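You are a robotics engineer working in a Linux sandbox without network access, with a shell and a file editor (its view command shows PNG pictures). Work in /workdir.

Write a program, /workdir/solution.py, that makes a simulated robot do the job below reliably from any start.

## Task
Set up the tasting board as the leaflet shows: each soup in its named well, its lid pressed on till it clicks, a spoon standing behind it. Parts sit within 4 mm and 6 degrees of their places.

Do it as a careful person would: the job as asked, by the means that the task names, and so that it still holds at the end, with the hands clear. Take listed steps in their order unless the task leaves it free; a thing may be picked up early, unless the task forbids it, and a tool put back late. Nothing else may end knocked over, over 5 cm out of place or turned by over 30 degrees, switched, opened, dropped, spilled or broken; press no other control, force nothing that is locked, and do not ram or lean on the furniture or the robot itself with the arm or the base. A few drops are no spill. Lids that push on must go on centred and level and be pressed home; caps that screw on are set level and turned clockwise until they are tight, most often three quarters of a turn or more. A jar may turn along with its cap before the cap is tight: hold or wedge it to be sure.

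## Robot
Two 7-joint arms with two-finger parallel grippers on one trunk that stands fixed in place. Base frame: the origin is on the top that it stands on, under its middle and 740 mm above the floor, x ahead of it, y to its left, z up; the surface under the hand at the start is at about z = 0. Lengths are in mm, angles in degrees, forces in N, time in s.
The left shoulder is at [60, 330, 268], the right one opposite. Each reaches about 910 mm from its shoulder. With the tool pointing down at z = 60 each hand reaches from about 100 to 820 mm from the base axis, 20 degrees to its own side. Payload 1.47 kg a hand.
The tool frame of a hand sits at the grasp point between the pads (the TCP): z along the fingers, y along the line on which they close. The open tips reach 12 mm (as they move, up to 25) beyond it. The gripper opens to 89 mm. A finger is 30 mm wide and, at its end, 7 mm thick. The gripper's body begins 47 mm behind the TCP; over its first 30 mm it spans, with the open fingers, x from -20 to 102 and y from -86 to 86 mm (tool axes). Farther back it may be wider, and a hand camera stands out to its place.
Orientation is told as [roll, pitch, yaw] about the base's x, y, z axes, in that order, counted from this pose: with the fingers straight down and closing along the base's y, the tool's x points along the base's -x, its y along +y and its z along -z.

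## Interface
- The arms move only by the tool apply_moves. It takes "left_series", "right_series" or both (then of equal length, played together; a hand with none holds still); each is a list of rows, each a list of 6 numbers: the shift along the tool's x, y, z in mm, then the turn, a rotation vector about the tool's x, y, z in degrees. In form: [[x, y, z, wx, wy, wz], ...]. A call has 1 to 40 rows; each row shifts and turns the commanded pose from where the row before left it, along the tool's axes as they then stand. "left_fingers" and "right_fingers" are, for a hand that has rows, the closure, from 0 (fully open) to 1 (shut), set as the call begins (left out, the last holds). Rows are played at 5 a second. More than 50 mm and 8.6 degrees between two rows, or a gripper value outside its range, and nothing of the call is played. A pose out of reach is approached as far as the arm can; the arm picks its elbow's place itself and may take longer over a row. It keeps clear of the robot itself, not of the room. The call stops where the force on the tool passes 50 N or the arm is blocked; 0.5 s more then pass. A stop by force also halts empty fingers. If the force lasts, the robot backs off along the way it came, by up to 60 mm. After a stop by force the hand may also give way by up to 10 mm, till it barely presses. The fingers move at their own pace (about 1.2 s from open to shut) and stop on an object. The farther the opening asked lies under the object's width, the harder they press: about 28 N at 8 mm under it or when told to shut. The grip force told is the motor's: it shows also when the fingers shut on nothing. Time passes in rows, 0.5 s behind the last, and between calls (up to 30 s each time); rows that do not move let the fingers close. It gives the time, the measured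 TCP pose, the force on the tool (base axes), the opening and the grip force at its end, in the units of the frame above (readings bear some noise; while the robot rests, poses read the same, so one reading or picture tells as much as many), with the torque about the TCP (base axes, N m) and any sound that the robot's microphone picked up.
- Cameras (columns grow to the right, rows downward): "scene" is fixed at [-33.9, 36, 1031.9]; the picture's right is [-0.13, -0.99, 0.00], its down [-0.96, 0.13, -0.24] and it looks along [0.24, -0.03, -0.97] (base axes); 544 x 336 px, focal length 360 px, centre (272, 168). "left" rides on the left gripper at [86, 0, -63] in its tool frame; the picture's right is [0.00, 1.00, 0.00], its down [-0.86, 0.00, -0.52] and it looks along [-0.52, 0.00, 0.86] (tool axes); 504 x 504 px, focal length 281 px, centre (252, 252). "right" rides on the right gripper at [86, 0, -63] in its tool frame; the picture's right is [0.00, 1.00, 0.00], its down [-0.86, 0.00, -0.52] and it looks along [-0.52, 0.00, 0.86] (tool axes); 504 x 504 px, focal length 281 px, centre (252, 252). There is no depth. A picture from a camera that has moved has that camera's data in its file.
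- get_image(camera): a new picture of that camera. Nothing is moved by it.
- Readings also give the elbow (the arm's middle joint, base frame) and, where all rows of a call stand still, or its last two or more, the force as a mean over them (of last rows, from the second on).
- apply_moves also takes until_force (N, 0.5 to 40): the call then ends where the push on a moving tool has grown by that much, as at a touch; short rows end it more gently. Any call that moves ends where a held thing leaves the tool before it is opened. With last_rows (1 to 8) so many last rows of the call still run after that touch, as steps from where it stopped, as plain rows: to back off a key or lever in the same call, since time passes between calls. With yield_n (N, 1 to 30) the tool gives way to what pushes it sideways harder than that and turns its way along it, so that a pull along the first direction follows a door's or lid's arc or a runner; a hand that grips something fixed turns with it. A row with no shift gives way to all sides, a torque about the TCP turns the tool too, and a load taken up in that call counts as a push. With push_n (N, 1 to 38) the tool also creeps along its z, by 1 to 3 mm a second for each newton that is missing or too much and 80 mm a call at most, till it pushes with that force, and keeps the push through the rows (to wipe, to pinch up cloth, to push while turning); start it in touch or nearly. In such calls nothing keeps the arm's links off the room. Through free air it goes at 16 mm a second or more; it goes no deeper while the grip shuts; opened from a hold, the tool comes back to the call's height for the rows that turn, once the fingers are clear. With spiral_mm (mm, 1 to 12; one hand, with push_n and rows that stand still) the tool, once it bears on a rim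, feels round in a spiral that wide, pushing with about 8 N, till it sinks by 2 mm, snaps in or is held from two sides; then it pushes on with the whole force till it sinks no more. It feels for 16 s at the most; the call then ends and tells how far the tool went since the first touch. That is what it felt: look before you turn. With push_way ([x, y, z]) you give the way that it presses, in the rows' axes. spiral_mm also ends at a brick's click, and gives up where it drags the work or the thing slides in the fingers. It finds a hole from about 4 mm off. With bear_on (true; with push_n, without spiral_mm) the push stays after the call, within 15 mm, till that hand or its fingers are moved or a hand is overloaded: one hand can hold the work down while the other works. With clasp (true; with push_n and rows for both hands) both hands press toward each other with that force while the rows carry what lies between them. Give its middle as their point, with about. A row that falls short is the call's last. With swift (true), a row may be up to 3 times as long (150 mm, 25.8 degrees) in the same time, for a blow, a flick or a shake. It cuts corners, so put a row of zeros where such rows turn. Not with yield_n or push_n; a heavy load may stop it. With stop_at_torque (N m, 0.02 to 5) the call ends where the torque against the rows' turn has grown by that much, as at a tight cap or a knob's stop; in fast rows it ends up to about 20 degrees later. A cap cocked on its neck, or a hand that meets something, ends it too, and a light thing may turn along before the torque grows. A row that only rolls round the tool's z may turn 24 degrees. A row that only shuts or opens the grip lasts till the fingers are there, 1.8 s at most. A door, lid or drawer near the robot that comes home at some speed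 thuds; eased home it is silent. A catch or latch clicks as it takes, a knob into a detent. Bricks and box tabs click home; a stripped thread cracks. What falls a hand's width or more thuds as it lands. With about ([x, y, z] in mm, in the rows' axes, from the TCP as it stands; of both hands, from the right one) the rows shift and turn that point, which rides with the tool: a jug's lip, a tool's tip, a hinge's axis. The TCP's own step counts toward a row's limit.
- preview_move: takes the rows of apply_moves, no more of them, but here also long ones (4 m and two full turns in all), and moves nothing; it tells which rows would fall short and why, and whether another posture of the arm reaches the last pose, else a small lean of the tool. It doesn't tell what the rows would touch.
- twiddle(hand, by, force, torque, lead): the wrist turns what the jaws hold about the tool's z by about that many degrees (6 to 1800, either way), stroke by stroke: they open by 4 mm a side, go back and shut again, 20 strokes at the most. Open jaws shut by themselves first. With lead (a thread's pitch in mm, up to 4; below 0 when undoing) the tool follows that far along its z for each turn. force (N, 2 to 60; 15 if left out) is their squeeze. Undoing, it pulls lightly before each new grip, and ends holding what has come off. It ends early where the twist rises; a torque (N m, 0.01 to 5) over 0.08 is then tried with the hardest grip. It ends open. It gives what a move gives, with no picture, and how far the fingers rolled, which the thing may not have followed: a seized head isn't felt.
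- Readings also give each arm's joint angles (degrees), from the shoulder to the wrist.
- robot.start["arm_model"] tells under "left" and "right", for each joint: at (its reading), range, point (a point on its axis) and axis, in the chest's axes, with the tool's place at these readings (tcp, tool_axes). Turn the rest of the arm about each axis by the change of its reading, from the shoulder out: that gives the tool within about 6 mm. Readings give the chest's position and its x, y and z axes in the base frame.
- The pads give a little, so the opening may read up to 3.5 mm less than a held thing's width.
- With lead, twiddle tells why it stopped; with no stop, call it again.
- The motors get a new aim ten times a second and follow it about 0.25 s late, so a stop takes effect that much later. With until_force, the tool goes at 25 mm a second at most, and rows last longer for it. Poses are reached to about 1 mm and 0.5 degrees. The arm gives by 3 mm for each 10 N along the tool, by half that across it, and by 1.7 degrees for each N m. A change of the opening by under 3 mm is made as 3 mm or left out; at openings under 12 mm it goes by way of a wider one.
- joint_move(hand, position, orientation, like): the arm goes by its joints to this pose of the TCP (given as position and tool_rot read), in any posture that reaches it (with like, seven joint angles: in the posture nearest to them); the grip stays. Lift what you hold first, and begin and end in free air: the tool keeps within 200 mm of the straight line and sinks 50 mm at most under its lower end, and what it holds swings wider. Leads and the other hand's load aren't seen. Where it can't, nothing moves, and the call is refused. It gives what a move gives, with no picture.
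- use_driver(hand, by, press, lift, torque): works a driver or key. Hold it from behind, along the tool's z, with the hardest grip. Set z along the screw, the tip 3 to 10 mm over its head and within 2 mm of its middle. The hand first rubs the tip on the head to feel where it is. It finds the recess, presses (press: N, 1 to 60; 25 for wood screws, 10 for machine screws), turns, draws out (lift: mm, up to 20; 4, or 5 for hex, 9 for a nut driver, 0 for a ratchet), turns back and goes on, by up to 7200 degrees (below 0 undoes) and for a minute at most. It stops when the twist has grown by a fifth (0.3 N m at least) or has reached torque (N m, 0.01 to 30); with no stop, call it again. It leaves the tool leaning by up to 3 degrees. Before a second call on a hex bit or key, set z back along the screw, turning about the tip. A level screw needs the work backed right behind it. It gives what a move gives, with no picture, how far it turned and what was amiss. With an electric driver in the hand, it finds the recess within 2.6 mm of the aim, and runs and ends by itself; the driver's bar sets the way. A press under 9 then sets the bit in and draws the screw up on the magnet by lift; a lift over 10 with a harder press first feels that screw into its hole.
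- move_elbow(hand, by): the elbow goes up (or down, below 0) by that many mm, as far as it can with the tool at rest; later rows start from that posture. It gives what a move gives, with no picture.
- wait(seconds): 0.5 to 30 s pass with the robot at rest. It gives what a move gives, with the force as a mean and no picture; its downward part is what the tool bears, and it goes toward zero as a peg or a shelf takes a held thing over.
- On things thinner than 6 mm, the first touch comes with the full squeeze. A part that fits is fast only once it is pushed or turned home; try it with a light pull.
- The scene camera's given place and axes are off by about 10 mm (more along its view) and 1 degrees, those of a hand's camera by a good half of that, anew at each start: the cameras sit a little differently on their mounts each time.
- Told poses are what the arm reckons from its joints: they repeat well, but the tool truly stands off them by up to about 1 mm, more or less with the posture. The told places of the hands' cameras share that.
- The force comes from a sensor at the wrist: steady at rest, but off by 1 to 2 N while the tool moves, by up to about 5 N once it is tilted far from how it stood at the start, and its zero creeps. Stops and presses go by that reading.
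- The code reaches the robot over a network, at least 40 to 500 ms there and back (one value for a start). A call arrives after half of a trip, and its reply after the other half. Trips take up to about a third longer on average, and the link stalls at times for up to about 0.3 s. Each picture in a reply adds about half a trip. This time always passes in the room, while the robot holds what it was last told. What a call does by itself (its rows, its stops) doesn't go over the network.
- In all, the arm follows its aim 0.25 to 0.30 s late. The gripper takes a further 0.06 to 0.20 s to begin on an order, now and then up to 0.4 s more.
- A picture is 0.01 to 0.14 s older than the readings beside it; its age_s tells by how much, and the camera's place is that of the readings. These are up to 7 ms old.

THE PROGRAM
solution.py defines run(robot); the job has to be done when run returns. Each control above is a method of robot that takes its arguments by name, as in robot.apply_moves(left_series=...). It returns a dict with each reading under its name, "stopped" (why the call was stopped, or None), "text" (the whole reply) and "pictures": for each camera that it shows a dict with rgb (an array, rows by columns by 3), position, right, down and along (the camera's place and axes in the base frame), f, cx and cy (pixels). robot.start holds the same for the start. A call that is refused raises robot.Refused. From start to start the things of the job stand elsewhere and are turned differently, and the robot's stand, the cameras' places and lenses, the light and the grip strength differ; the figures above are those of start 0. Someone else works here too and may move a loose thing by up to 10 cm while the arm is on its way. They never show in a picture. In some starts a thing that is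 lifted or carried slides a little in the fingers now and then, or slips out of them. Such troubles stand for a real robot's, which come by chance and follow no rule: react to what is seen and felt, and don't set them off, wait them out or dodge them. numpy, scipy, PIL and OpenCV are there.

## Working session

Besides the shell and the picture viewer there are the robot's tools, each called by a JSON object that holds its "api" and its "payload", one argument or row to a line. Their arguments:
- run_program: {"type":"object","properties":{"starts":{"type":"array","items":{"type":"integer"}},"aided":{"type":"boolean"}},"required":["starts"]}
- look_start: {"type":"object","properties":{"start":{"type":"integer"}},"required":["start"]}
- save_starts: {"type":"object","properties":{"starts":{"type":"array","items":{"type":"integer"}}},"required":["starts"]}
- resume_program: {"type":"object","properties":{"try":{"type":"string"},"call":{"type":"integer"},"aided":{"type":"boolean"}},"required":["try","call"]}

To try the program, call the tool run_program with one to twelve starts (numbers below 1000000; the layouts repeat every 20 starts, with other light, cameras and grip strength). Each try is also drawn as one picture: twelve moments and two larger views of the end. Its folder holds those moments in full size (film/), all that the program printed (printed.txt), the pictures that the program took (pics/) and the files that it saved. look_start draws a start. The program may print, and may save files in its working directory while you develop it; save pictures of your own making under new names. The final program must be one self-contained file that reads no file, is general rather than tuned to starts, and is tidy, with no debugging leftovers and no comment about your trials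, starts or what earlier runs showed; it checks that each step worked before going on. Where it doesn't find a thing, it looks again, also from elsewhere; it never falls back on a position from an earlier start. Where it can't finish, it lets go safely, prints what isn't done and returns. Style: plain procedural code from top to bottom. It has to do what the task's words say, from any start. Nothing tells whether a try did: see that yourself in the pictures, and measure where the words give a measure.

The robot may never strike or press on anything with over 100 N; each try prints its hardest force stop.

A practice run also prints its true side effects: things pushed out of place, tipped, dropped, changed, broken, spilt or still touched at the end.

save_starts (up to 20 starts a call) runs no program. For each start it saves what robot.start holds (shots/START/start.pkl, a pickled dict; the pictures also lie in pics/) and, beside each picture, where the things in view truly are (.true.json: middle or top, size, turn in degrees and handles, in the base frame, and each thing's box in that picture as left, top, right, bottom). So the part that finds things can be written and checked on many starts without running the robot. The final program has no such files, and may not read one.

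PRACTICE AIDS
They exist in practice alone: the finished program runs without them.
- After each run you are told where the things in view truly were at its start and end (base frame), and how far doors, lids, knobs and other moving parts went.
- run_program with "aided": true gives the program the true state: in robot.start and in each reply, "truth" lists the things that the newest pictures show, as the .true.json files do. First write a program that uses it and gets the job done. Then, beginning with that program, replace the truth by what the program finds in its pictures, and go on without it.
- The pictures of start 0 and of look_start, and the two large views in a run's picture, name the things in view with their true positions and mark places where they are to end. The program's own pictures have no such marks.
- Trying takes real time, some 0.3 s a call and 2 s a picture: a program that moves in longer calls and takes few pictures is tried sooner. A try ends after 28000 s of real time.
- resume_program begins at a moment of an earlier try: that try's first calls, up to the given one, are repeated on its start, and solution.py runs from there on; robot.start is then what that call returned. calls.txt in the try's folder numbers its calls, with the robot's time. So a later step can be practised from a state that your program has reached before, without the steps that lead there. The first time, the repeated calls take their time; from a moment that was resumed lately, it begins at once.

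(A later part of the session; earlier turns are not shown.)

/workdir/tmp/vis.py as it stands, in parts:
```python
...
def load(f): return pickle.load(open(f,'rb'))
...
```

```bash
cd /workdir && sed -n 331,600p src/e_job.py; cat tmp/drill.py; cat src/z_dev.py
```

```text
            release_spoon(robot, hand)
            rise(robot, hand, entry[2] + 42)
            return spoon_at(look(robot, hand), hole)
        rise(robot, hand, entry[2] + 22)
    if holds(hand, "spoon"):
        put_aside(robot, hand, *free_places(hand, put[3]))
    return False


def release_spoon(robot, hand):
    """Opens in two steps, so that the pads don't flick the spoon."""
    move(robot, hand, [aim[hand][0]], width=9, rest=5)
    set_fingers(robot, hand, 26)


def turn_spoon(robot, hand, bowl, twist):
    """Takes a standing spoon by its bowl and turns that twist out of it."""
    swing = -np.clip(twist, -95, 95)
    grip = best_turn(bowl + [0, 0, 0, 0, twist], (90, 270), 36, [hand], swing)[1]
    if travel(robot, hand, raised(grip, 46), 150, width=36):
        return park(robot, hand)
    lower(robot, hand, grip, 3)
    set_fingers(robot, hand, 0)
    move(robot, hand, [aim[hand][0] + [0, 0, 0, 0, swing]], rest=2)
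    release_spoon(robot, hand)


def tip_spoon(robot, hand, bowl, lean, twist):
    """Tips a leaning spoon upright with fingers that close round its bowl without gripping."""
    way = np.degrees(np.arctan2(lean[1], lean[0]))
    width = np.hypot(*turned([0, 0, 0, 0, way - twist])[:2, 0] * [5, 19]) + 2
    around = best_turn(raised(bowl, 10), (way + 90, way + 270), width + 26, [hand])[1]
    around[:2] = placed(bowl, [*-0.27 * lean, 0])[:2]
    if travel(robot, hand, raised(around, 36), 150, width=width + 26):
        return park(robot, hand)
    lower(robot, hand, around, 3)
    set_fingers(robot, hand, width + 8)
    move(robot, hand, [aim[hand][0]], width=width, rest=5)
    set_fingers(robot, hand, width + 26)


def straighten(robot, kind, y):
    """A spoon can lean or stand turned in its hole: looks at it from above and corrects it till it
    stands true. One that is gone is set anew. Tells whether the spoon had to be touched."""
    hand = best_turn(raised(target_of(kind, y), BOWL_MIDDLE + 10), (90, 270), 36)[0]
    for count in range(16):
        if travel(robot, hand, on_board(HOLE_X, y + 80 * SIDE[hand], 150) + [0, 0, 0, 0, 90 * SIDE[hand]], 150, width=36):
            park(robot, hand)
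            continue
        seen = stance_of(look(robot, hand), y)
        if seen is None:
            world["done"].remove((kind, y))
            serve(robot, kind, y)
            world["done"].append((kind, y))
            continue
        bowl, lean, twist = seen
        upright = np.hypot(*lean) < 2.9 + 0.1 * count
        note("stance", lean, twist, _tilt(y))
        if upright and abs(twist) < 3.5:
            return count > 0
        if upright or abs(twist) > 20:
            turn_spoon(robot, hand, bowl, twist)
        else:
            tip_spoon(robot, hand, bowl, lean, twist)
        rise(robot, hand, 150)
    raise Stuck("it may still lean or stand turned")


def best_turn(spot, turns, width, hands=("right", "left"), swing=0):
    """A hand, and its pose at the spot with one of these turns from the spot's yaw, that has most
    room and can swing on by that much."""
    choices = []
    for hand, pitch in product(hands, (0, 8, 16)):
        poses = np.array([[*spot[:3], pitch, spot[4] + turn + full] for turn in turns for full in range(-720, 721, 360)])
        poses = poses[within_reach(hand, poses) & within_reach(hand, raised(poses, 55) + [0, 0, 0, 0, swing])]
        if len(poses):
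            costs = tightness(poses, width, spot) + pitch + 20 * hands.index(hand) + 0.01 * np.abs(poses[:, 4] - aim[hand][0][4])
            choices.append((costs.min(), hand, poses[costs.argmin()]))
    if not choices:
        raise Stuck("no hand gets there")
    return min(choices, key=lambda choice: choice[0])[1:]


# ---------------------------------------------------------------- when a thing has gone astray

def hunt(robot, kind, y, likely):
    """Looks for the thing that has gone astray, in the likely places and from the last of them
    outward. Notes it if it stands upright; else gives its pose."""
    follow_board(robot, min(SIDE, key=lambda hand: gap(likely[0], aim[hand][0])))
    known = [target_of(kind, well) for well in WELL_YS if (kind, well) in world["done"]]
    known += list(world["cups"].values()) if kind == "cup" else spots_of(kind, y)
    others = [placed(pose, [0, 0, SHAPES[kind][0]]) for pose in known]
    places = [np.array([x, world["middle"][1] + aside])
              for x in (220, world["middle"][0] + 60) for aside in range(-400, 401, 200)]
    best, best_score = None, 0.35 if kind == "cup" else 0.5
    for place in likely + sorted(places, key=lambda place: gap(place, likely[-1])):
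        hands = [hand for hand in SIDE if 200 < gap(place, SHOULDER[hand]) < 620] or [nearer_hand(place)]
        hand = min(hands, key=lambda hand: gap(place, aim[hand][0]))
        views = list(views_round(robot, hand, place, 180))
        middle, score = locate(views, kind, world["soups"][y], place, 140, others) if len(views) > 1 else (None, 0)
        if score > 0.35:
            closer = list(views_round(robot, hand, middle, 135))
            middle, score = locate(closer if len(closer) > 1 else views, kind, world["soups"][y], middle, 24, others)
        if score > best_score:
            best, best_score = middle, score
        if best_score > 0.5:
            break
        if kind == "cup":
            for view in views:
                notice(view, place, 200)
            if spots_of(kind, y):
                return None
    if best is None:
        raise Stuck(f"the {kind} that went astray cannot be found")
    thing = np.r_[placed(best, [0, 0, -SHAPES[kind][0]]), best[3:]]
    note("TRUE", _true(kind, best))
    if kind == "spoon" or thing[3] > 14:
        return thing
    remember(kind, y, thing * [1, 1, 1, thing[3] > 5, 1])
    return None


def lift_fallen(robot, kind, y, thing):
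    """Picks up a fallen thing with a leaning hand, and turns the hand to right it. A cup or lid is
    then stood on the table. A spoon is kept as in fetch; if it lay where the hand couldn't lean
    enough, it is laid down again where there is room."""
    width, target = 2 * KINDS[kind]["radius"], target_of(kind, y)
    hand, pick, upright, direct = choose_fallen_grip(robot, kind, thing, target)
    note("fallen grip", hand, pick, upright)
    if travel(robot, hand, raised(pick, 70), 150, width=width + 16) or move(robot, hand, [raised(pick, 30)], 10):
        return missed(hand, pick)
    if lower(robot, hand, raised(pick, -2), 3, 2):
        rise(robot, hand, aim[hand][0][2] + 0.8)
    gripped = aim[hand][0][2] < pick[2] + 8 and abs(set_fingers(robot, hand, width - 9) - width + 1) < 4.5
    grip, axes = measured(hand)
    if not gripped:
        set_fingers(robot, hand, width + 16)
        return missed(hand, pick)
    away = placed(thing, [0, 0, SHAPES[kind][0]])[:2] - np.array([on_board(0, well, 0)[:2] for well in WELL_YS])
    away = min(away, key=np.linalg.norm)
    move(robot, hand, [aim[hand][0] + np.r_[12 * away / np.linalg.norm(away), 20, 0, 0]], 5)
    rise(robot, hand, pick[2] + 60, 15)
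    if direct:
        held, turns = (thing[:3] - grip[:3]) @ axes * [1, 0, 1], np.arange(-360, 361, 10)
        puts = np.array([pose_for(target, held, [0, 0, 0, upright, target[4] + turn]) for turn in turns])
        behind_lid = np.cos(np.radians(turns)) > 0.4
        put = roomiest(robot, hand, puts, 0.15 * np.abs((turns + 90) % 180 - 90) + 200 * behind_lid, 10, target)
        if put is not None:
            way = [np.r_[aim[hand][0][:2], 140, upright, pick[4]]]
            move(robot, hand, way if can_follow(robot, hand, way) else way_between(aim[hand][0], put, 170)[:-1], 20)
            return hand, put, held
    if kind == "spoon":
        put_aside(robot, hand, *laying_places(robot, hand, upright, target))
    else:
        put_aside(robot, hand, *free_places(hand, np.clip(upright, *PUT_PITCHES[kind])))
    return hand, None, None


# ---------------------------------------------------------------- the job

def landed(robot, kind, y, fallen):
    """Whether the thing has fallen right into its place, and can stay there."""
    target = target_of(kind, y)
    if kind == "spoon":
        return fallen is not None and fallen[3] < 25 and gap(fallen, target) < 12
    if not any(np.linalg.norm((spot - target)[:3]) < 5 for spot in spots_of(kind, y)):
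        return False
    hand, over = best_turn(raised(target, 60), range(0, 360, 30), 64)
    travel(robot, hand, over, 150)
    sounds.clear()
    stays = leave_cup(robot, hand, y, target) if kind == "cup" else press_lid(robot, hand, target)
    if stays:
        forget(kind, target)
    return stays


def serve(robot, kind, y):
    """Brings one thing to its place at the well at y, trying again where a step fails."""
    fallen, target = None, target_of(kind, y)
    for _ in range(10):
        if readings["t"] > PATIENCE:
            raise Stuck("there was no time left for it")
        for hand in ("left", "right") if kind == "cup" else ("right", "left"):
            if fallen is None and not spots_of(kind, y) and (kind != "spoon" or world["block"] is None):
                survey(robot, hand, lambda: spots_of(kind, y))
        if fallen is None and not spots_of(kind, y):
            fallen = hunt(robot, kind, y, [target])
        if landed(robot, kind, y, fallen):
            return True
        hand, put, held = fetch(robot, kind, y) if fallen is None else lift_fallen(robot, kind, y, fallen)
        if put is not None and deliver(robot, hand, kind, y, put, held):
            return True
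        if put is None and fallen is None:
            if not over_board(world["missed"][-1]):
                continue
            forget(kind, world["missed"][-1])
        last = aim[hand][0]
        set_fingers(robot, hand, max(readings[hand + "_gripper_width"], KINDS[kind]["open"]))
        rise(robot, hand, 180)
        fallen = hunt(robot, kind, y, [target, last] if put is not None and gap(last, target) > 100 else [last])
    raise Stuck(f"the {kind} would not go into its place")


def let_go(robot):
    """Sets down whatever a hand still holds, and takes both hands clear."""
    for hand in SIDE:
        if readings[hand + "_gripper_force"] > 8 and readings[hand + "_gripper_width"] > 2:
            put_aside(robot, hand, *free_places(hand, aim[hand][0][3]))
        park(robot, hand)


def last_look(robot):
    """Looks over the board from high above, and notes any lid that is no longer in its place."""
    unseen = [y for kind, y in world["done"] if kind == "lid"]
    for view in views_round(robot, "right", world["board"], 290):
        note("last", [best_fit(view, "lid", target_of("lid", y), NEARBY, (2, 2, 2, 0, 0))[1] for y in unseen])
        unseen = [y for y in unseen if best_fit(view, "lid", target_of("lid", y), NEARBY, (2, 2, 2, 0, 0))[1] < 0.55]
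        if not unseen:
            return
    world["faults"].update({("lid", y): "it is no longer seen on its cup" for y in unseen})


def attempt(robot, step, kind, y):
    """Takes a step for the well at y and gives what it tells; where it fails, notes why."""
    world["faults"].pop((kind, y), None)
    try:
        return step(robot, kind, y)
    except (Stuck, robot.Refused) as why:
        note("STUCK", why)
        world["faults"][kind, y] = str(why)
        let_go(robot)
        return False


def run(robot):
    readings.update(robot.start)
    world.update(middle=np.array([370.0, 0]), cups={}, lids=[], block=None, spoons=list(BLOCK_YS), done=[], missed=[], faults={})
    for hand in SIDE:
        aim[hand], white[hand] = measured(hand), np.full(3, 220.0)
    try:
        meet_board(robot, "right")
        survey(robot, "right", lambda: len(world["lids"]) >= 4 and world["block"] is not None, least=2)
        meet_board(robot, "left")
        survey(robot, "left", lambda: len(world["cups"]) >= 4, least=2)
    except (Stuck, robot.Refused) as why:
        print("Nothing is done:", why)
        return let_go(robot)
    for kind, _, y in product(KINDS, range(2), WELL_YS):
        if (kind, y) not in world["done"] and ("cup", y) not in world["faults"].keys() - {(kind, y)}:
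            if attempt(robot, serve, kind, y):
                world["done"].append((kind, y))
    for _ in range(5):
        touched = [attempt(robot, straighten, "spoon", y) for y in WELL_YS if ("spoon", y) in world["done"]]
        if not any(touched):
            break
    let_go(robot)
    last_look(robot)
    for kind, y in product(KINDS, WELL_YS):
        if (kind, y) in world["faults"] or (kind, y) not in world["done"]:
            print(f"Not done: the {kind} for the {world['soups'][y]} well:", world["faults"].get((kind, y), "its cup is missing"))

# ---- practice drill: each spoon is let go of once on its way
PATIENCE = 6000
_deliver, DROPPED = deliver, set()
def deliver(robot, hand, kind, y, put, held):
    if kind != 'spoon' or y in DROPPED:
        return _deliver(robot, hand, kind, y, put, held)
    DROPPED.add(y)
    rng = np.random.default_rng(int(abs(robot.start['right_position'][1] * 10)) + y + 500)
    a, b, P = aim[hand][0], target_of(kind, y), obstacles()
    for _ in range(500):
        p = (a + (b - a) * rng.uniform())[:2] + rng.normal(size=2) * 35
        if (np.linalg.norm(p - P[:, :2], axis=1) - P[:, 2]).min() > 8 and not over_board(np.r_[p, 0], 5) and p[0] < b[0] + 30: break
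    carry(robot, hand, kind, held, np.r_[p, 112, a[3:]])
    note('DRILL', p)
    move(robot, hand, [aim[hand][0] + np.r_[rng.normal(size=2) * 12, 0, 0, 0]], 4, width=30, rest=3)
    return False


# ---- development wrapper
import pickle, time, traceback
np.set_printoptions(precision=1, suppress=True, linewidth=200)
LOG = open('log.txt', 'w')
DEV = {'n': 0, 'pic': 0, 'el': -999, 'truth': []}
def note(*a):
    print('   #', *[round(float(x), 2) if isinstance(x, (float, np.floating)) else x for x in a], file=LOG, flush=True)
def _near(r, h):
    p = readings[h + '_position']
    T = [t for t in r.get('truth') or [] if gap(t['centre'], p) < 30 and 'board' not in t['name'] and 'block' not in t['name']]
    return ' | '.join(f"{t['name'].split()[0] if 'soup' in t['name'] else t['name'].split()[1]} d{(np.array(t['centre']) - p).round(1).tolist()} z{t['foot_top_z']} yaw{t['yaw']} tilt{t['tilt']}" for t in T)
def _tilt(y):
    return ['T%d Y%d' % (t['tilt'], t['yaw'] + 90) + str((np.array(t['centre'][:2]) - [b['centre'][:2] for b in DEV['truth'] if b['name'] == 'tasting board'][0] - [50, y]).tolist()) for t in DEV['truth'] if t['name'] == 'tasting spoon' and gap(t['centre'], target_of('spoon', y)) < 20]
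def _true(kind, p):
    T = [t for t in DEV['truth'] if {'cup': 'soup', 'lid': 'lid', 'spoon': 'tasting spoon'}[kind] in t['name']]
    return [(np.array(t['centre']) - p[:3], t['tilt']) for t in sorted(T, key=lambda t: gap(t['centre'], p))[:1]]
def _load(robot):
    import json
    cfg = min(json.load(open('/workdir/tmp/resume.json')), key=lambda c: abs(c['t'] - robot.start['t']))
    DEV['cfg'] = cfg; note(cfg, robot.start['t'])
    d = pickle.load(open(cfg['pkl'], 'rb')); world.update(d['world']); world.setdefault('faults', {}); mount.update(d['mount']); white.update(d['white'])
    readings.update(pickle.load(open('/workdir/shots/0/start.pkl', 'rb'))); readings.update(robot.start)
    for hand in SIDE: aim[hand] = measured(hand)
class Proxy:
    def __init__(s, robot): s.r = robot; s.start = robot.start; s.Refused = robot.Refused
    def __getattr__(s, name):
        def call(**k):
            if DEV['n'] > 1500: raise SystemError('too many calls')
            r = getattr(s.r, name)(**k); DEV['n'] += 1
            h = k.get('hand') or k.get('camera') or ('left' if 'left_series' in k else 'right')
            if name == 'get_image':
                DEV['pic'] += 1; DEV['truth'] = r.get('truth') or []
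                pickle.dump({'pic': r['pictures'][h], 'r': {a: b for a, b in readings.items() if a not in ('pictures', 'arm_model', 'truth')}, 'truth': r.get('truth'), 'mount': dict(mount), 'white': dict(white), 'world': world, 'tag': DEV.get('tag')}, open(f"{h[0]}{DEV['n']:03d}.pkl", 'wb'))
                print(DEV['n'], h[0], 'PIC', _near(r, h), file=LOG, flush=True)
            elif name == 'preview_move':
                if 'fall short' in r['text']: print(DEV['n'], h[0], 'PREVIEW', r['text'][:150], file=LOG, flush=True)
            elif h + '_position' in r:
                DEV['el'] = max(DEV['el'], r['left_elbow'][1] - world['middle'][1])
                extra = [l[:170] for l in r['text'].split('\n') if not l.startswith(('left_', 'right_', 'chest', 't:', 'left joints', 'right joints', 'stops so', 'head'))]
                extra = ['TOUCH' if 'as much as was asked' in l else l for l in extra]
                print(DEV['n'], h[0], name[:5], {a: (round(b, 2) if isinstance(b, float) else b) for a, b in k.items() if 'series' not in a and a not in ('hand', 'position', 'orientation', 'like')} or '', r[h + '_position'], r[h + '_tool_rot'], 'F', r[h + '_ft_force'], 'w', r[h + '_gripper_width'], 'q', [round(a) for a in r[h + '_joint angles']], 't', r['t'], extra or '', file=LOG, flush=True)
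            return r
        return call
def _trace(name, tag=False):
    f = globals()[name]
    def g(*a, **k):
        args = [x for x in a if isinstance(x, (str, int))]
        if tag: DEV['tag'] = (name, *args); print('==', name, *args, file=LOG, flush=True)
        t0 = time.process_time(); r = f(*a, **k)
        if not tag: note(name, *args, '->', r, 'cpu', time.process_time() - t0)
        return r
    globals()[name] = g
for _n in ('serve', 'survey', 'meet_board', 'leave_cup', 'press_lid', 'set_spoon', 'fetch', 'deliver', 'straighten', 'put_aside', 'hunt', 'lift_fallen'): _trace(_n, True)
for _n in ('choose_grip', 'sight'): _trace(_n)
_run = run
def run(robot):
    try: _run(Proxy(robot))
    except Exception: traceback.print_exc(file=LOG); print(traceback.format_exc()[-400:])
    note('mount', mount, 'elbow-by', DEV['el'], world)
    print('elbow', round(DEV['el']), 'done', len(world['done']), world['faults'])
```

```bash
cd /workdir && grep -n "DRILL\|located\|STUCK\|== hunt\|TRUE" runs/061_start126/log.txt | head -50; python3 - <<'E'
import pickle,glob,os
fs=sorted(glob.glob('runs/061_start126/[lr][0-9]*.pkl'),key=lambda f:int(os.path.basename(f)[1:-4]))
seen=set()
for f in fs:
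    n=int(os.path.basename(f)[1:-4])
    if 205<n<330:
        d=pickle.load(open(f,'rb'))
        for t in d['truth'] or []:
            if 'spoon' in t['name'] and 'block' not in t['name']:
                key=(tuple(t['centre']),t['tilt'])
                if key not in seen:
                    seen.add(key); print(f[-8:],t['name'],t['centre'],t['tilt'],t['yaw'])
print(d['world']['leaflet'],d['world']['board'],d['world']['block'])
E
```

```text
297:   # DRILL [490.5 -27.5]
301:== hunt spoon 120
315:   # located [ 457.1  197.8   60.9   23.4 -134.8] 0.03
324:   # located [460.1  91.3  22.8  90.8  81. ] 0.05
333:   # located [ 569.1 -236.7    7.1   93.5  -37.5] 0.21
342:   # located [478.  172.6  21.5  91.8 102.2] 0.06
353:   # located [352.  -26.7  21.1  91.2  91.6] 0.19
362:   # located [ 552.8 -212.7   10.6   76.6   56.7] 0.24
373:   # located [351.7  40.   21.3  91.2  90.9] 0.2
382:   # located [435.9 268.8  44.2  23.4  92.1] 0.04
393:   # located [ 265.2 -471.8   32.4  132.8  -91.1] 0.01
404:   # located [352.5 209.8  20.3  90.7  92.6] 0.17
413:   # located [359.3 325.6  26.7 117.8 125.7] 0.0
422:   # located [ 137.8  362.3   41.8  151.9 -156.7] 0.0
423:   # STUCK the spoon that went astray cannot be found
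440:   # DRILL [ 482.2 -179.2]
444:== hunt spoon 40
456:   # located [477.6 170.5  23.4  89.3 101.1] 0.04
465:   # located [ 480.7 -178.1   45.8    1.2  179.1] 0.63
474:   # located [ 481.1 -178.1   44.9    1.8  178.8] 0.68
475:   # TRUE [(array([ 1.9, -0.9,  1.1]), 0)]
488:== hunt spoon 40
502:   # located [ 419.  -174.7    2.3   92.  -168.5] 1.02
511:   # located [ 419.1 -175.     1.8   91.5 -168.3] 1.02
512:   # TRUE [(array([1.9, 0. , 1.2]), 90)]
545:== hunt spoon 40
557:   # located [ 273.4 -170.7    2.3   91.9   96. ] 1.03
566:   # located [ 273.5 -170.7    2.3   92.7   96.1] 1.02
567:   # TRUE [(array([ 1.5, -0.3,  0.7]), 90)]
618:   # DRILL [426.4 -96.9]
622:== hunt spoon -40
634:   # located [425.  -98.9  44.9   1.  177. ] 0.51
643:   # located [426.  -97.2  46.1   1.8 179.8] 0.63
644:   # TRUE [(array([ 2. , -0.8, -0.1]), 0)]
703:   # DRILL [ 455.9 -304.5]
707:== hunt spoon -120
719:   # located [463.6  93.6  24.4  94.5  92.5] 0.23
728:   # located [ 455.6 -305.    43.4    1.2  178. ] 0.65
737:   # located [ 455.8 -304.8   46.1    1.7  178.9] 0.73
738:   # TRUE [(array([ 1.2, -0.2, -0.1]), 0)]
749:== hunt spoon -120
761:   # located [ 454.6 -304.8   45.2    1.1  178.3] 0.67
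770:   # located [ 454.  -304.    46.5    1.   178.1] 0.7
771:   # TRUE [(array([ 2. , -1. , -0.5]), 0)]
782:== hunt spoon -120
794:   # located [ 394.7 -327.9    3.2   88.4 -177.5] 0.98
803:   # located [ 393.6 -328.     3.1   89.3 -178.1] 1.02
804:   # TRUE [(array([ 1.4,  0. , -0.1]), 90)]
822:== hunt spoon -120
834:   # located [ 378.6 -291.6    3.7   88.5  126.1] 1.03
r207.pkl tasting spoon [529.0, -161.0, 52.0] 0 -91.0
r207.pkl tasting spoon [529.0, -205.0, 52.0] 0 -91.0
r207.pkl tasting spoon [528.0, -249.0, 52.0] 0 -91.0
r207.pkl tasting spoon [527.0, -293.0, 52.0] 0 -91.0
r207.pkl spoon carton [733.0, -208.0, 58.0] 0 -88.0
r207.pkl spoon carton [727.0, -268.0, 58.0] 0 -92.0
r207.pkl spoon carton [727.0, -328.0, 58.0] 0 -89.0
r218.pkl tasting spoon [477.0, -121.0, -4.0] 40 -87.0
l222.pkl tasting spoon [449.0, -293.0, -4.0] 40 -87.0
l224.pkl tasting spoon [434.0, -387.0, -4.0] 40 -87.0
l226.pkl tasting spoon [421.0, -468.0, -4.0] 40 -87.0
l228.pkl tasting spoon [378.0, -478.0, -4.0] 39 -93.0
l230.pkl tasting spoon [247.0, -470.0, -4.0] 40 -106.0
l232.pkl tasting spoon [163.0, -472.0, -4.0] 40 -106.0
l234.pkl tasting spoon [74.0, -472.0, -4.0] 40 -106.0
l236.pkl tasting spoon [16.0, -465.0, -11.0] 55 -92.0
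l238.pkl tasting spoon [22.0, -465.0, -12.0] 49 -90.0
l242.pkl tasting spoon [21.0, -465.0, -12.0] 50 -90.0
l244.pkl tasting spoon [21.0, -465.0, -12.0] 49 -90.0
r260.pkl tasting spoon [22.0, -465.0, -13.0] 48 -90.0
r264.pkl spoon carton [733.0, -388.0, 58.0] 0 -91.0
r268.pkl tasting spoon [22.0, -465.0, -13.0] 49 -90.0
l280.pkl tasting spoon [22.0, -465.0, -14.0] 47 -90.0
l282.pkl tasting spoon [21.0, -465.0, -15.0] 48 -90.0
r298.pkl tasting spoon [21.0, -464.0, -12.0] 49 -90.0
l302.pkl tasting spoon [22.0, -464.0, -12.0] 49 -90.0
l312.pkl tasting spoon [21.0, -464.0, -12.0] 50 -90.0
l318.pkl tasting spoon [21.0, -463.0, -12.0] 50 -90.0
l320.pkl tasting spoon [22.0, -463.0, -14.0] 48 -90.0
[582.10452803  91.9060985    0.           0.          -4.        ] [ 4.17544074e+02  9.10439654e+01  2.26000000e+01  0.00000000e+00
 -2.44549537e-01] [ 527.0124557  -226.84605239   22.            0.           -0.9164353 ]
```

```bash
cd /workdir && grep -n "DRILL\|STUCK\|== hunt\|TRUE\|fallen grip\|== put_aside\|== deliver\|PREVIEW" runs/061_start125/log.txt | awk -F: '$1>290' | cut -c1-170 | head -120
```

```text
300:   # DRILL [443.7 -85. ]
304:== hunt spoon 120
335:   # TRUE [(array([ 0.1, -1.3, -0.5]), 73)]
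337:   # fallen grip right [465.5 -37.8  29.1   0.  -23.4] 72.65
345:259 l PREVIEW left hand would fall short: row 3, 4, 5 (row 3: the arm would meet the other arm; short by 197.0 mm and 19.0 degrees; another posture of the arm reach
346:260 l PREVIEW left hand would fall short: row 3, 4, 5, 6 (row 3: the arm would meet the other arm; short by 18.0 mm and 4.0 degrees; another posture of the arm reac
347:261 l PREVIEW left hand would fall short: row 2, 3, 4, 5 (row 2: the arm would meet the other arm; short by 26.0 mm and 3.0 degrees; another posture of the arm reac
348:267 l PREVIEW left hand would fall short: row 3, 4, 5 (row 3: the arm would meet the other arm; short by 191.0 mm and 21.0 degrees; another posture of the arm reach
349:268 l PREVIEW left hand would fall short: row 3, 4, 5 (row 3: the arm would meet the other arm; short by 200.0 mm and 19.0 degrees; another posture of the arm reach
350:== put_aside right
351:271 r PREVIEW right hand would fall short: row 5, 6, 7 (row 5: the arm would meet the other arm; short by 26.0 mm and 9.0 degrees; another posture of the arm reache
358:== hunt spoon 120
380:   # TRUE [(array([-1.1, -2.4, -1. ]), 90)]
384:   # fallen grip left [173.4 -85.4  25.5  60.   65.2] -28.89
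394:== deliver left spoon 120
429:   # DRILL [ 366.5 -133.4]
433:== hunt spoon 40
464:   # TRUE [(array([ 0.5, -1.1,  1.6]), 0)]
468:   # fallen grip left [ 366.5 -136.8   56.5   10.    86.4] 10.19
477:== deliver left spoon 40
513:   # DRILL [ 377.2 -252.4]
517:== hunt spoon -40
548:   # TRUE [(array([ 0.4, -0.9,  0.4]), 0)]
552:   # fallen grip left [ 373.8 -253.5   57.6  -10.   195. ] -11.36
561:== hunt spoon -40
585:   # TRUE [(array([ 0. , -1.8, -0.3]), 90)]
587:   # fallen grip right [ 323.9 -251.6   25.     0.  -168.3] -88.48
596:478 l PREVIEW left hand would fall short: row 3, 4 (row 3: the arm would meet the other arm; short by 117.0 mm and 10.0 degrees; another posture of the arm reaches 
597:479 l PREVIEW left hand would fall short: row 3, 4, 5 (row 3: the arm would meet the other arm; short by 117.0 mm and 10.0 degrees; another posture of the arm reach
598:480 l PREVIEW left hand would fall short: row 3, 4, 5 (row 3: the arm would meet the other arm; short by 124.0 mm and 12.0 degrees; another posture of the arm reach
599:481 l PREVIEW left hand would fall short: row 4, 5, 6 (row 4: the arm is stretched; short by 19.0 mm and 4.0 degrees; no clear posture reaches the last pose from he
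600:482 r PREVIEW right hand would fall short: row 3 (row 3: joint 2, 4 at its end (1 is at the shoulder); short by 38.0 mm and 44.0 degrees; another posture of the arm
601:484 r PREVIEW right hand would fall short: row 2, 3 (row 2: joint 2, 4 at its end (1 is at the shoulder); short by 4.0 mm and 3.0 degrees; another posture of the ar
602:487 r PREVIEW right hand would fall short: row 3, 4 (row 3: joint 2, 4 at its end (1 is at the shoulder); short by 13.0 mm and 18.0 degrees; another posture of the 
603:488 r PREVIEW right hand would fall short: row 4 (row 4: joint 1, 7 at its end (1 is at the shoulder); short by 65.0 mm and 0.0 degrees; another posture of the arm 
604:491 r PREVIEW right hand would fall short: row 3, 4 (row 3: joint 2, 4 at its end (1 is at the shoulder); short by 11.0 mm and 21.0 degrees; another posture of the 
605:492 r PREVIEW right hand would fall short: row 4 (row 4: joint 1, 7 at its end (1 is at the shoulder); short by 59.0 mm and 0.0 degrees; another posture of the arm 
606:493 l PREVIEW left hand would fall short: row 3, 4, 5 (row 3: the arm would meet the other arm; short by 70.0 mm and 7.0 degrees; another posture of the arm reaches
607:500 r PREVIEW right hand would fall short: row 3, 4, 5 (row 3: joint 2, 4 at its end (1 is at the shoulder); short by 15.0 mm and 22.0 degrees; another posture of t
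608:501 r PREVIEW right hand would fall short: row 3, 5 (row 3: joint 2, 4 at its end (1 is at the shoulder); short by 9.0 mm and 12.0 degrees; another posture of the a
609:502 l PREVIEW left hand would fall short: row 3, 4, 5 (row 3: the arm would meet the other arm; short by 173.0 mm and 17.0 degrees; no clear posture reaches the las
610:== put_aside right
617:== hunt spoon -40
639:   # TRUE [(array([-0.3, -2.2, -0.1]), 90)]
643:531 r PREVIEW right hand would fall short: row 3, 4 (row 3: joint 2, 4 at its end (1 is at the shoulder); short by 17.0 mm and 13.0 degrees; another posture of the 
644:532 r PREVIEW right hand would fall short: row 3, 4, 5, 6 (row 3: joint 2, 4 at its end (1 is at the shoulder); short by 33.0 mm and 28.0 degrees; another posture o
645:   # fallen grip right [ 310.7 -334.5   25.     0.  -241.9] -89.49
654:542 l PREVIEW left hand would fall short: row 3, 4 (row 3: the arm would meet the other arm; short by 14.0 mm and 1.0 degrees; another posture of the arm reaches th
655:543 l PREVIEW left hand would fall short: row 3, 4 (row 3: the arm would meet the other arm; short by 25.0 mm and 2.0 degrees; another posture of the arm reaches th
656:544 l PREVIEW left hand would fall short: row 4 (row 4: the arm is stretched; short by 19.0 mm and 4.0 degrees; another posture of the arm reaches the last pose)
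657:546 r PREVIEW right hand would fall short: row 3, 4, 5, 6 (row 3: joint 2, 4 at its end (1 is at the shoulder); short by 9.0 mm and 17.0 degrees; another posture of
658:548 r PREVIEW right hand would fall short: row 3, 4, 5 (row 3: joint 2, 4 at its end (1 is at the shoulder); short by 10.0 mm and 31.0 degrees; another posture of t
659:550 r PREVIEW right hand would fall short: row 3, 4, 5, 6 (row 3: joint 2, 4 at its end (1 is at the shoulder); short by 13.0 mm and 16.0 degrees; another posture o
660:551 r PREVIEW right hand would fall short: row 3, 4, 5 (row 3: joint 2, 4 at its end (1 is at the shoulder); short by 6.0 mm and 21.0 degrees; another posture of th
661:554 l PREVIEW left hand would fall short: row 3, 4, 5 (row 3: the arm would meet the other arm; short by 91.0 mm and 9.0 degrees; another posture of the arm reaches
662:555 r PREVIEW right hand would fall short: row 3, 4, 5 (row 3: joint 2, 4 at its end (1 is at the shoulder); short by 14.0 mm and 38.0 degrees; another posture of t
663:557 r PREVIEW right hand would fall short: row 3, 4, 5, 6 (row 3: joint 2, 4 at its end (1 is at the shoulder); short by 2.0 mm and 3.0 degrees; another posture of 
664:558 r PREVIEW right hand would fall short: row 3, 4, 5, 6 (row 3: joint 2, 4 at its end (1 is at the shoulder); short by 13.0 mm and 21.0 degrees; another posture o
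665:560 r PREVIEW right hand would fall short: row 3, 4, 5, 6, 7, 8 (row 3: joint 2, 4 at its end (1 is at the shoulder); short by 4.0 mm and 4.0 degrees; another postu
666:563 r PREVIEW right hand would fall short: row 3, 4 (row 3: joint 2, 4 at its end (1 is at the shoulder); short by 3.0 mm and 12.0 degrees; another posture of the a
667:564 r PREVIEW right hand would fall short: row 3, 4, 5, 6, 7 (row 3: joint 2, 4 at its end (1 is at the shoulder); short by 18.0 mm and 23.0 degrees; another postur
668:566 r PREVIEW right hand would fall short: row 3, 4, 5, 6 (row 3: joint 2, 4 at its end (1 is at the shoulder); short by 7.0 mm and 23.0 degrees; another posture of
669:568 r PREVIEW right hand would fall short: row 3, 4, 5, 6 (row 3: joint 2, 4 at its end (1 is at the shoulder); short by 5.0 mm and 8.0 degrees; another posture of 
670:== put_aside right
677:== hunt spoon -40
699:   # TRUE [(array([-0.8, -1.5, -0.4]), 90)]
703:597 r PREVIEW right hand would fall short: row 3, 4, 6 (row 3: joint 2, 4 at its end (1 is at the shoulder); short by 18.0 mm and 14.0 degrees; another posture of t
704:   # fallen grip right [ 311.6 -295.9   25.     0.  -233.1] -89.63
713:607 l PREVIEW left hand would fall short: row 3, 4 (row 3: the arm would meet the other arm; short by 74.0 mm and 7.0 degrees; another posture of the arm reaches th
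714:608 l PREVIEW left hand would fall short: row 3, 4, 5 (row 3: the arm would meet the other arm; short by 75.0 mm and 7.0 degrees; another posture of the arm reaches
715:609 l PREVIEW left hand would fall short: row 3, 4, 5 (row 3: the arm would meet the other arm; short by 80.0 mm and 7.0 degrees; another posture of the arm reaches
716:610 l PREVIEW left hand would fall short: row 4, 5, 6 (row 4: the arm is stretched; short by 19.0 mm and 4.0 degrees; no clear posture reaches the last pose from he
717:613 r PREVIEW right hand would fall short: row 3, 4, 5, 6 (row 3: joint 2, 4 at its end (1 is at the shoulder); short by 9.0 mm and 15.0 degrees; another posture of
718:615 l PREVIEW left hand would fall short: row 3, 4 (row 3: the arm would meet the other arm; short by 11.0 mm and 1.0 degrees; another posture of the arm reaches th
719:616 r PREVIEW right hand would fall short: row 3, 4, 5 (row 3: joint 2, 4 at its end (1 is at the shoulder); short by 6.0 mm and 19.0 degrees; another posture of th
720:617 r PREVIEW right hand would fall short: row 3, 4, 5 (row 3: joint 2, 4 at its end (1 is at the shoulder); short by 8.0 mm and 18.0 degrees; another posture of th
721:619 r PREVIEW right hand would fall short: row 3, 4, 5 (row 3: joint 2, 4 at its end (1 is at the shoulder); short by 19.0 mm and 31.0 degrees; another posture of t
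722:621 r PREVIEW right hand would fall short: row 4, 5, 6 (row 4: joint 2, 4 at its end (1 is at the shoulder); short by 42.0 mm and 38.0 degrees; another posture of t
723:622 l PREVIEW left hand would fall short: row 3, 4, 5 (row 3: the arm would meet the other arm; short by 133.0 mm and 13.0 degrees; another posture of the arm reach
724:624 r PREVIEW right hand would fall short: row 4, 5, 6, 7, 8 (row 4: joint 2, 4 at its end (1 is at the shoulder); short by 41.0 mm and 36.0 degrees; another postur
725:625 r PREVIEW right hand would fall short: row 4, 5, 6, 7, 8 (row 4: joint 2, 4 at its end (1 is at the shoulder); short by 35.0 mm and 37.0 degrees; another postur
726:627 r PREVIEW right hand would fall short: row 3, 4, 5 (row 3: joint 2, 4 at its end (1 is at the shoulder); short by 23.0 mm and 37.0 degrees; another posture of t
727:630 r PREVIEW right hand would fall short: row 3 (row 3: joint 2, 4 at its end (1 is at the shoulder); short by 7.0 mm and 19.0 degrees; another posture of the arm 
728:631 r PREVIEW right hand would fall short: row 3, 4, 5 (row 3: joint 2, 4 at its end (1 is at the shoulder); short by 9.0 mm and 25.0 degrees; another posture of th
729:632 r PREVIEW right hand would fall short: row 3, 4 (row 3: joint 2, 4 at its end (1 is at the shoulder); short by 5.0 mm and 12.0 degrees; another posture of the a
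730:634 r PREVIEW right hand would fall short: row 4, 5, 6, 7, 8 (row 4: joint 2, 4 at its end (1 is at the shoulder); short by 36.0 mm and 39.0 degrees; another postur
731:636 r PREVIEW right hand would fall short: row 3, 4, 5 (row 3: joint 2, 4 at its end (1 is at the shoulder); short by 11.0 mm and 32.0 degrees; another posture of t
732:637 r PREVIEW right hand would fall short: row 3, 4, 5, 6 (row 3: joint 2, 4 at its end (1 is at the shoulder); short by 7.0 mm and 23.0 degrees; another posture of
733:638 r PREVIEW right hand would fall short: row 3, 4, 5, 6 (row 3: joint 2, 4 at its end (1 is at the shoulder); short by 12.0 mm and 22.0 degrees; another posture o
734:== put_aside right
741:== hunt spoon -40
763:   # TRUE [(array([-0.5, -1.9, -0.2]), 90)]
767:667 r PREVIEW right hand would fall short: row 3, 4 (row 3: joint 2, 4 at its end (1 is at the shoulder); short by 19.0 mm and 12.0 degrees; another posture of the 
768:668 r PREVIEW right hand would fall short: row 3, 4, 5, 6 (row 3: joint 2, 4 at its end (1 is at the shoulder); short by 37.0 mm and 25.0 degrees; another posture o
769:   # fallen grip right [ 311.6 -256.2   25.     0.  -224. ] -89.87
778:678 l PREVIEW left hand would fall short: row 3, 4 (row 3: the arm would meet the other arm; short by 127.0 mm and 11.0 degrees; another posture of the arm reaches 
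779:679 l PREVIEW left hand would fall short: row 3, 4, 5 (row 3: the arm would meet the other arm; short by 128.0 mm and 11.0 degrees; another posture of the arm reach
780:680 l PREVIEW left hand would fall short: row 3, 4, 5 (row 3: the arm would meet the other arm; short by 124.0 mm and 12.0 degrees; another posture of the arm reach
781:681 l PREVIEW left hand would fall short: row 4, 5, 6 (row 4: the arm is stretched; short by 19.0 mm and 4.0 degrees; no clear posture reaches the last pose from he
782:684 r PREVIEW right hand would fall short: row 3, 4, 5, 6 (row 3: joint 4 at its end (1 is at the shoulder); short by 5.0 mm and 13.0 degrees; another posture of th
783:686 r PREVIEW right hand would fall short: row 4, 5 (row 4: joint 2, 4 at its end (1 is at the shoulder); short by 29.0 mm and 31.0 degrees; another posture of the 
784:687 l PREVIEW left hand would fall short: row 3, 4, 5 (row 3: the arm would meet the other arm; short by 73.0 mm and 7.0 degrees; another posture of the arm reaches
785:689 r PREVIEW right hand would fall short: row 3, 4, 5 (row 3: joint 2, 4 at its end (1 is at the shoulder); short by 12.0 mm and 13.0 degrees; another posture of t
786:690 r PREVIEW right hand would fall short: row 3, 4, 5, 6, 7 (row 3: joint 2, 4 at its end (1 is at the shoulder); short by 13.0 mm and 17.0 degrees; another postur
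787:691 r PREVIEW right hand would fall short: row 3, 4, 5 (row 3: joint 2, 4 at its end (1 is at the shoulder); short by 8.0 mm and 18.0 degrees; another posture of th
788:692 r PREVIEW right hand would fall short: row 3, 4, 5 (row 3: joint 2, 4 at its end (1 is at the shoulder); short by 13.0 mm and 17.0 degrees; another posture of t
789:693 r PREVIEW right hand would fall short: row 3, 4, 5 (row 3: joint 4 at its end (1 is at the shoulder); short by 29.0 mm and 29.0 degrees; another posture of the 
790:696 l PREVIEW left hand would fall short: row 3, 4, 5 (row 3: the arm would meet the other arm; short by 174.0 mm and 17.0 degrees; no clear posture reaches the las
791:702 r PREVIEW right hand would fall short: row 3, 4, 5 (row 3: joint 2, 4 at its end (1 is at the shoulder); short by 12.0 mm and 16.0 degrees; another posture of t
792:== put_aside right
799:== hunt spoon -40
821:   # TRUE [(array([-0. , -1.9,  0.3]), 90)]
825:731 r PREVIEW right hand would fall short: row 3, 4, 6 (row 3: joint 2, 4 at its end (1 is at the shoulder); short by 17.0 mm and 13.0 degrees; another posture of t
826:732 r PREVIEW right hand would fall short: row 3, 4, 5, 6 (row 3: joint 2, 4 at its end (1 is at the shoulder); short by 33.0 mm and 28.0 degrees; another posture o
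827:   # fallen grip right [ 310.4 -334.7   25.     0.  -241.9] -89.44
836:742 l PREVIEW left hand would fall short: row 3, 4 (row 3: the arm would meet the other arm; short by 11.0 mm and 1.0 degrees; another posture of the arm reaches th
837:743 l PREVIEW left hand would fall short: row 3, 4 (row 3: the arm would meet the other arm; short by 24.0 mm and 2.0 degrees; another posture of the arm reaches th
838:744 l PREVIEW left hand would fall short: row 4 (row 4: the arm is stretched; short by 19.0 mm and 4.0 degrees; another posture of the arm reaches the last pose)
839:746 r PREVIEW right hand would fall short: row 3, 4, 5, 6 (row 3: joint 2, 4 at its end (1 is at the shoulder); short by 9.0 mm and 17.0 degrees; another posture of
840:748 r PREVIEW right hand would fall short: row 3, 4, 5 (row 3: joint 2, 4 at its end (1 is at the shoulder); short by 11.0 mm and 32.0 degrees; another posture of t
```

```bash
cd /workdir && cat tmp/off.py; cat tmp/relay.py; cat tmp/sp.sh; cat tmp/chk.sh
```

```text
import pickle,glob,time,numpy as np,cv2
np.set_printoptions(precision=2,suppress=True,linewidth=170)
note=lambda *a:None
for f in ('a_head','b_motion','c_vision','c_stray','d_plan','e_job'): exec(compile(open(f'/workdir/src/{f}.py').read(),f,'exec'))
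for _h in SIDE: mount[_h]=np.zeros(6);white[_h]=np.ones(3)*220
def lv(f):
    d=pickle.load(open(f,'rb'));h='left' if f.split('/')[-1][0]=='l' else 'right'
    readings.update(d['r']);mount.update(d.get('mount',{}));white.update(d.get('white',{}));world.update(d.get('world',{}));v=make_view(h,d['pic']);v['truth']=d.get('truth');return v
def truth(run):
    T={}
    for f in glob.glob(run+'/*.pkl'):
        for t in pickle.load(open(f,'rb'))['truth'] or []: T[(t['name'],tuple(t['centre']))]=t
    return list(T.values())
RUNS=[r for r in sorted(glob.glob('/workdir/runs/009_*')) if not r.endswith('25')]+['/workdir/runs/008_start15']
def draw(v,items,f=None):
    im=v['rgb'].copy();im[v['free']==0]=im[v['free']==0]*.6+[60,0,60];im=np.ascontiguousarray(im.astype(np.uint8)[...,::-1])
    for name,pose in items:
        for p in project(v,placed(pose,OUTLINES[name][1][:,:3])): cv2.circle(im,(int(round(p[0])),int(round(p[1]))),1,(0,255,255),-1)
    return im[::-1,::-1]
def sheet(ims,cols,f='/workdir/tmp/a.png',sc=1):
    ims=[cv2.resize(i,None,fx=sc,fy=sc,interpolation=cv2.INTER_AREA) for i in ims]
    while len(ims)%cols: ims.append(ims[0]*0)
    cv2.imwrite(f,np.vstack([np.hstack(ims[r:r+cols]) for r in range(0,len(ims),cols)]))
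def bake(v):
    v['told place'],v['told axes']=camera(v);v['white']=white[v['hand']].copy()
    for h in SIDE: mount[h]=np.zeros(6)
    return v
from off import *
import sys,copy
class Fake:
    class Refused(Exception): pass
    def ik(s,hand,joints,place,tool,n=2):
        for _ in range(n):
            points, axes, p, t = arm_frames(hand, joints)
            error = np.r_[place - p, 300 * Rotation.from_matrix(tool @ t.T).as_rotvec()]
            joints = joints+np.clip(np.degrees(np.linalg.lstsq(np.vstack([np.cross(axes, p - points).T, 300 * axes.T]), error, rcond=1e-3)[0]),-15,15)
        return joints,np.linalg.norm(error)
    def tell(s,hand,joints,place,tool):
        return {hand+'_joint angles':joints,hand+'_position':place,hand+'_tool_rot':Rotation.from_matrix(tool@TOOL_DOWN).as_euler('xyz',degrees=True),'text':'','stopped':None}
    def apply_moves(s,**k):
        hand='left' if 'left_series' in k else 'right'
        joints=np.array(readings[hand+'_joint angles'],float); place,tool=aim[hand][0][:3],aim[hand][1]
        for row in k[hand+'_series']:
            place=place+tool@row[:3]; tool=tool@Rotation.from_rotvec(row[3:],degrees=True).as_matrix()
            joints,_=s.ik(hand,joints,place,tool)
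        r=s.tell(hand,joints,place,tool)
        if hand+'_fingers' in k:
            w=(1-k[hand+'_fingers'])*FULL_WIDTH; r[hand+'_gripper_width']=max(w,5.9)
            if w<5: s.held=(tool.T@(s.thing[:3]-place),tool.T@turned(s.thing)[:,2])
            elif s.held is not None:
                p,u=place+tool@s.held[0],tool@s.held[1]; s.held=None
                s.thing=np.r_[p[:2]+s.rng.normal(size=2)*3,3.7,91.6,np.degrees(np.arctan2(u[1],u[0]))+s.rng.normal()*4]
        return r
    def preview_move(s,**k): return {'text':''}
    def get_image(s,**k): return {'pictures':{'left':None,'right':None}}
    def joint_move(s,hand,position,orientation,like):
        tool=Rotation.from_euler('xyz',orientation,degrees=True).as_matrix()@TOOL_DOWN
        joints,_=s.ik(hand,np.array(like,float),np.array(position),tool,8)
        return s.tell(hand,joints,np.array(position),tool)
import off
off.look=lambda r,h:None
files={}
for run in sorted(glob.glob('/workdir/runs/05[01345]_*')):
    n=int(run.split('start')[1])
    L=open(run+'/log.txt').read().split('\n'); i=L.index('== fetch spoon 120') if '== fetch spoon 120' in L else None
    if i:
        w=[l for l in L[i:] if ' PIC' in l][0].split(); files[n%20]=f"{run}/{w[1]}{int(w[0]):03d}.pkl"
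model=pickle.load(open('/workdir/shots/4/start.pkl','rb'))['arm_model']
part=int(sys.argv[1]); res=[]
for lay in range(part,20,2):
  for rep in range(*map(int,sys.argv[2:])):
    lv(files[lay])
    readings['arm_model']=model; aim.clear()
    for h in SIDE: aim[h]=measured(h)
    R=Fake(); R.rng=rng=np.random.default_rng(lay*100+rep); R.held=None
    k=rep%4; y=WELL_YS[k]; world['done']+=[('spoon',w) for w in WELL_YS[:k]]; world['spoons']=list(BLOCK_YS[k+1:]); world['missed']=[]
    while True:
        a,b=in_block(BLOCK_YS[k]),target_of('spoon',y)
        mid=np.r_[(a+(b-a)*rng.uniform())[:2]+rng.normal(size=2)*45,2.5,91.6,rng.uniform(-180,180)]
        pts=placed(mid,[[0,0,z] for z in range(-48,49,8)]); P=obstacles()
        if not over_board(pts,3).any() and (np.linalg.norm(pts[:,None,:2]-P[:,:2],axis=2)-P[:,2]).min()>0: break
    R.thing=np.r_[placed(mid,[0,0,-45]),mid[3:]]; trail=[]; t0=time.process_time()
    try:
        for n in range(8):
            place=placed(R.thing,[0,0,45]); trail.append(np.r_[place[:2],R.thing[4]].round().astype(int).tolist())
            hands = [hand for hand in SIDE if 200 < gap(place, SHOULDER[hand]) < 620] or [nearer_hand(place)]
            hand = min(hands, key=lambda hand: gap(place, aim[hand][0]))
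            list(views_round(R,hand,place,180)); list(views_round(R,hand,place,135))
            hand,put,held=lift_fallen(R,'spoon',y,R.thing)
            if put is not None: break
            rise(R,hand,180)
        else: n=9
    except Stuck as e: n=-1
    res.append(n)
    if n>2 or n<0: print(lay,rep,'target',b[:2].round(),'relays',n,trail[:5],round(time.process_time()-t0),flush=True)
print('part',part,np.unique(res,return_counts=True))
#!/bin/sh
# per spoon: the steps of its recovery
for d in /workdir/runs/$1*; do echo "-- $(basename $d)"
awk '/== serve spoon 120/{p=1} p' $d/log.txt | python3 -c "
import sys,re
o=''
for l in sys.stdin:
    n=lambda:[round(float(x)) for x in re.search(r'\[([^]]*)\]',l)[1].split()]
    if l.startswith('== serve'): o+='\n'+l.split()[-1]+':'
    elif 'DRILL' in l: o+=' D'+str(n()).replace(' ','')
    elif '# fallen' in l: o+=' '+l.split()[3][0]+str(n()).replace(' ','')
    elif l.startswith('== put_aside'): o+='>lay'
    elif '# seat' in l: o+=' s%d'%n()[2]
    elif '# TRUE' in l: o+=' T'+(re.findall(r'\), (\d+)\)',l) or ['?'])[0]
    elif 'STUCK' in l: o+=' '+l.strip()
    elif 'leant' in l or 'passed its' in l: o+=' HIT'
    elif 'out of reach' in l and 'PREVIEW' not in l: o+=' OOR'
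    elif l.startswith('== straighten'): o+=('\nS:' if 'S:' not in o else ' |')
    elif '# stance' in l: o+=' '+''.join((re.findall(r\"'T(\d+) Y(-?\d+)\",l) and ['%s/%s'%re.findall(r\"'T(\d+) Y(-?\d+)\",l)[0]]) or ['?'])
print(o.strip())"
done
#!/bin/sh
# chk.sh runprefix : recoveries and final spoon stances
for d in /workdir/runs/$1*; do
  echo "-- $(basename $d): $(grep -E '^== (hunt|lift_fallen|put_aside)|STUCK|BOARD|passed its|leant|-> None' $d/log.txt | sed 's/.*passed its.*/FORCE/; s/.*leant on something, up to \([0-9]*\).*/LEANT\1/; s/== //; s/ *# sight \([a-z]*\).*/unseen-\1/; s/ *# BOARD.*/BOARD/' | cut -c1-70 | uniq -c | sed 's/^ *1 //; s/^ *//' | tr '\n' ';' | cut -c1-600)"
  echo "     stances $(grep -c '# stance' $d/log.txt): $(grep '# stance' $d/log.txt | tail -4 | sed "s/.*\['//; s/'\]//" | tr '\n' ' ')"
done
```

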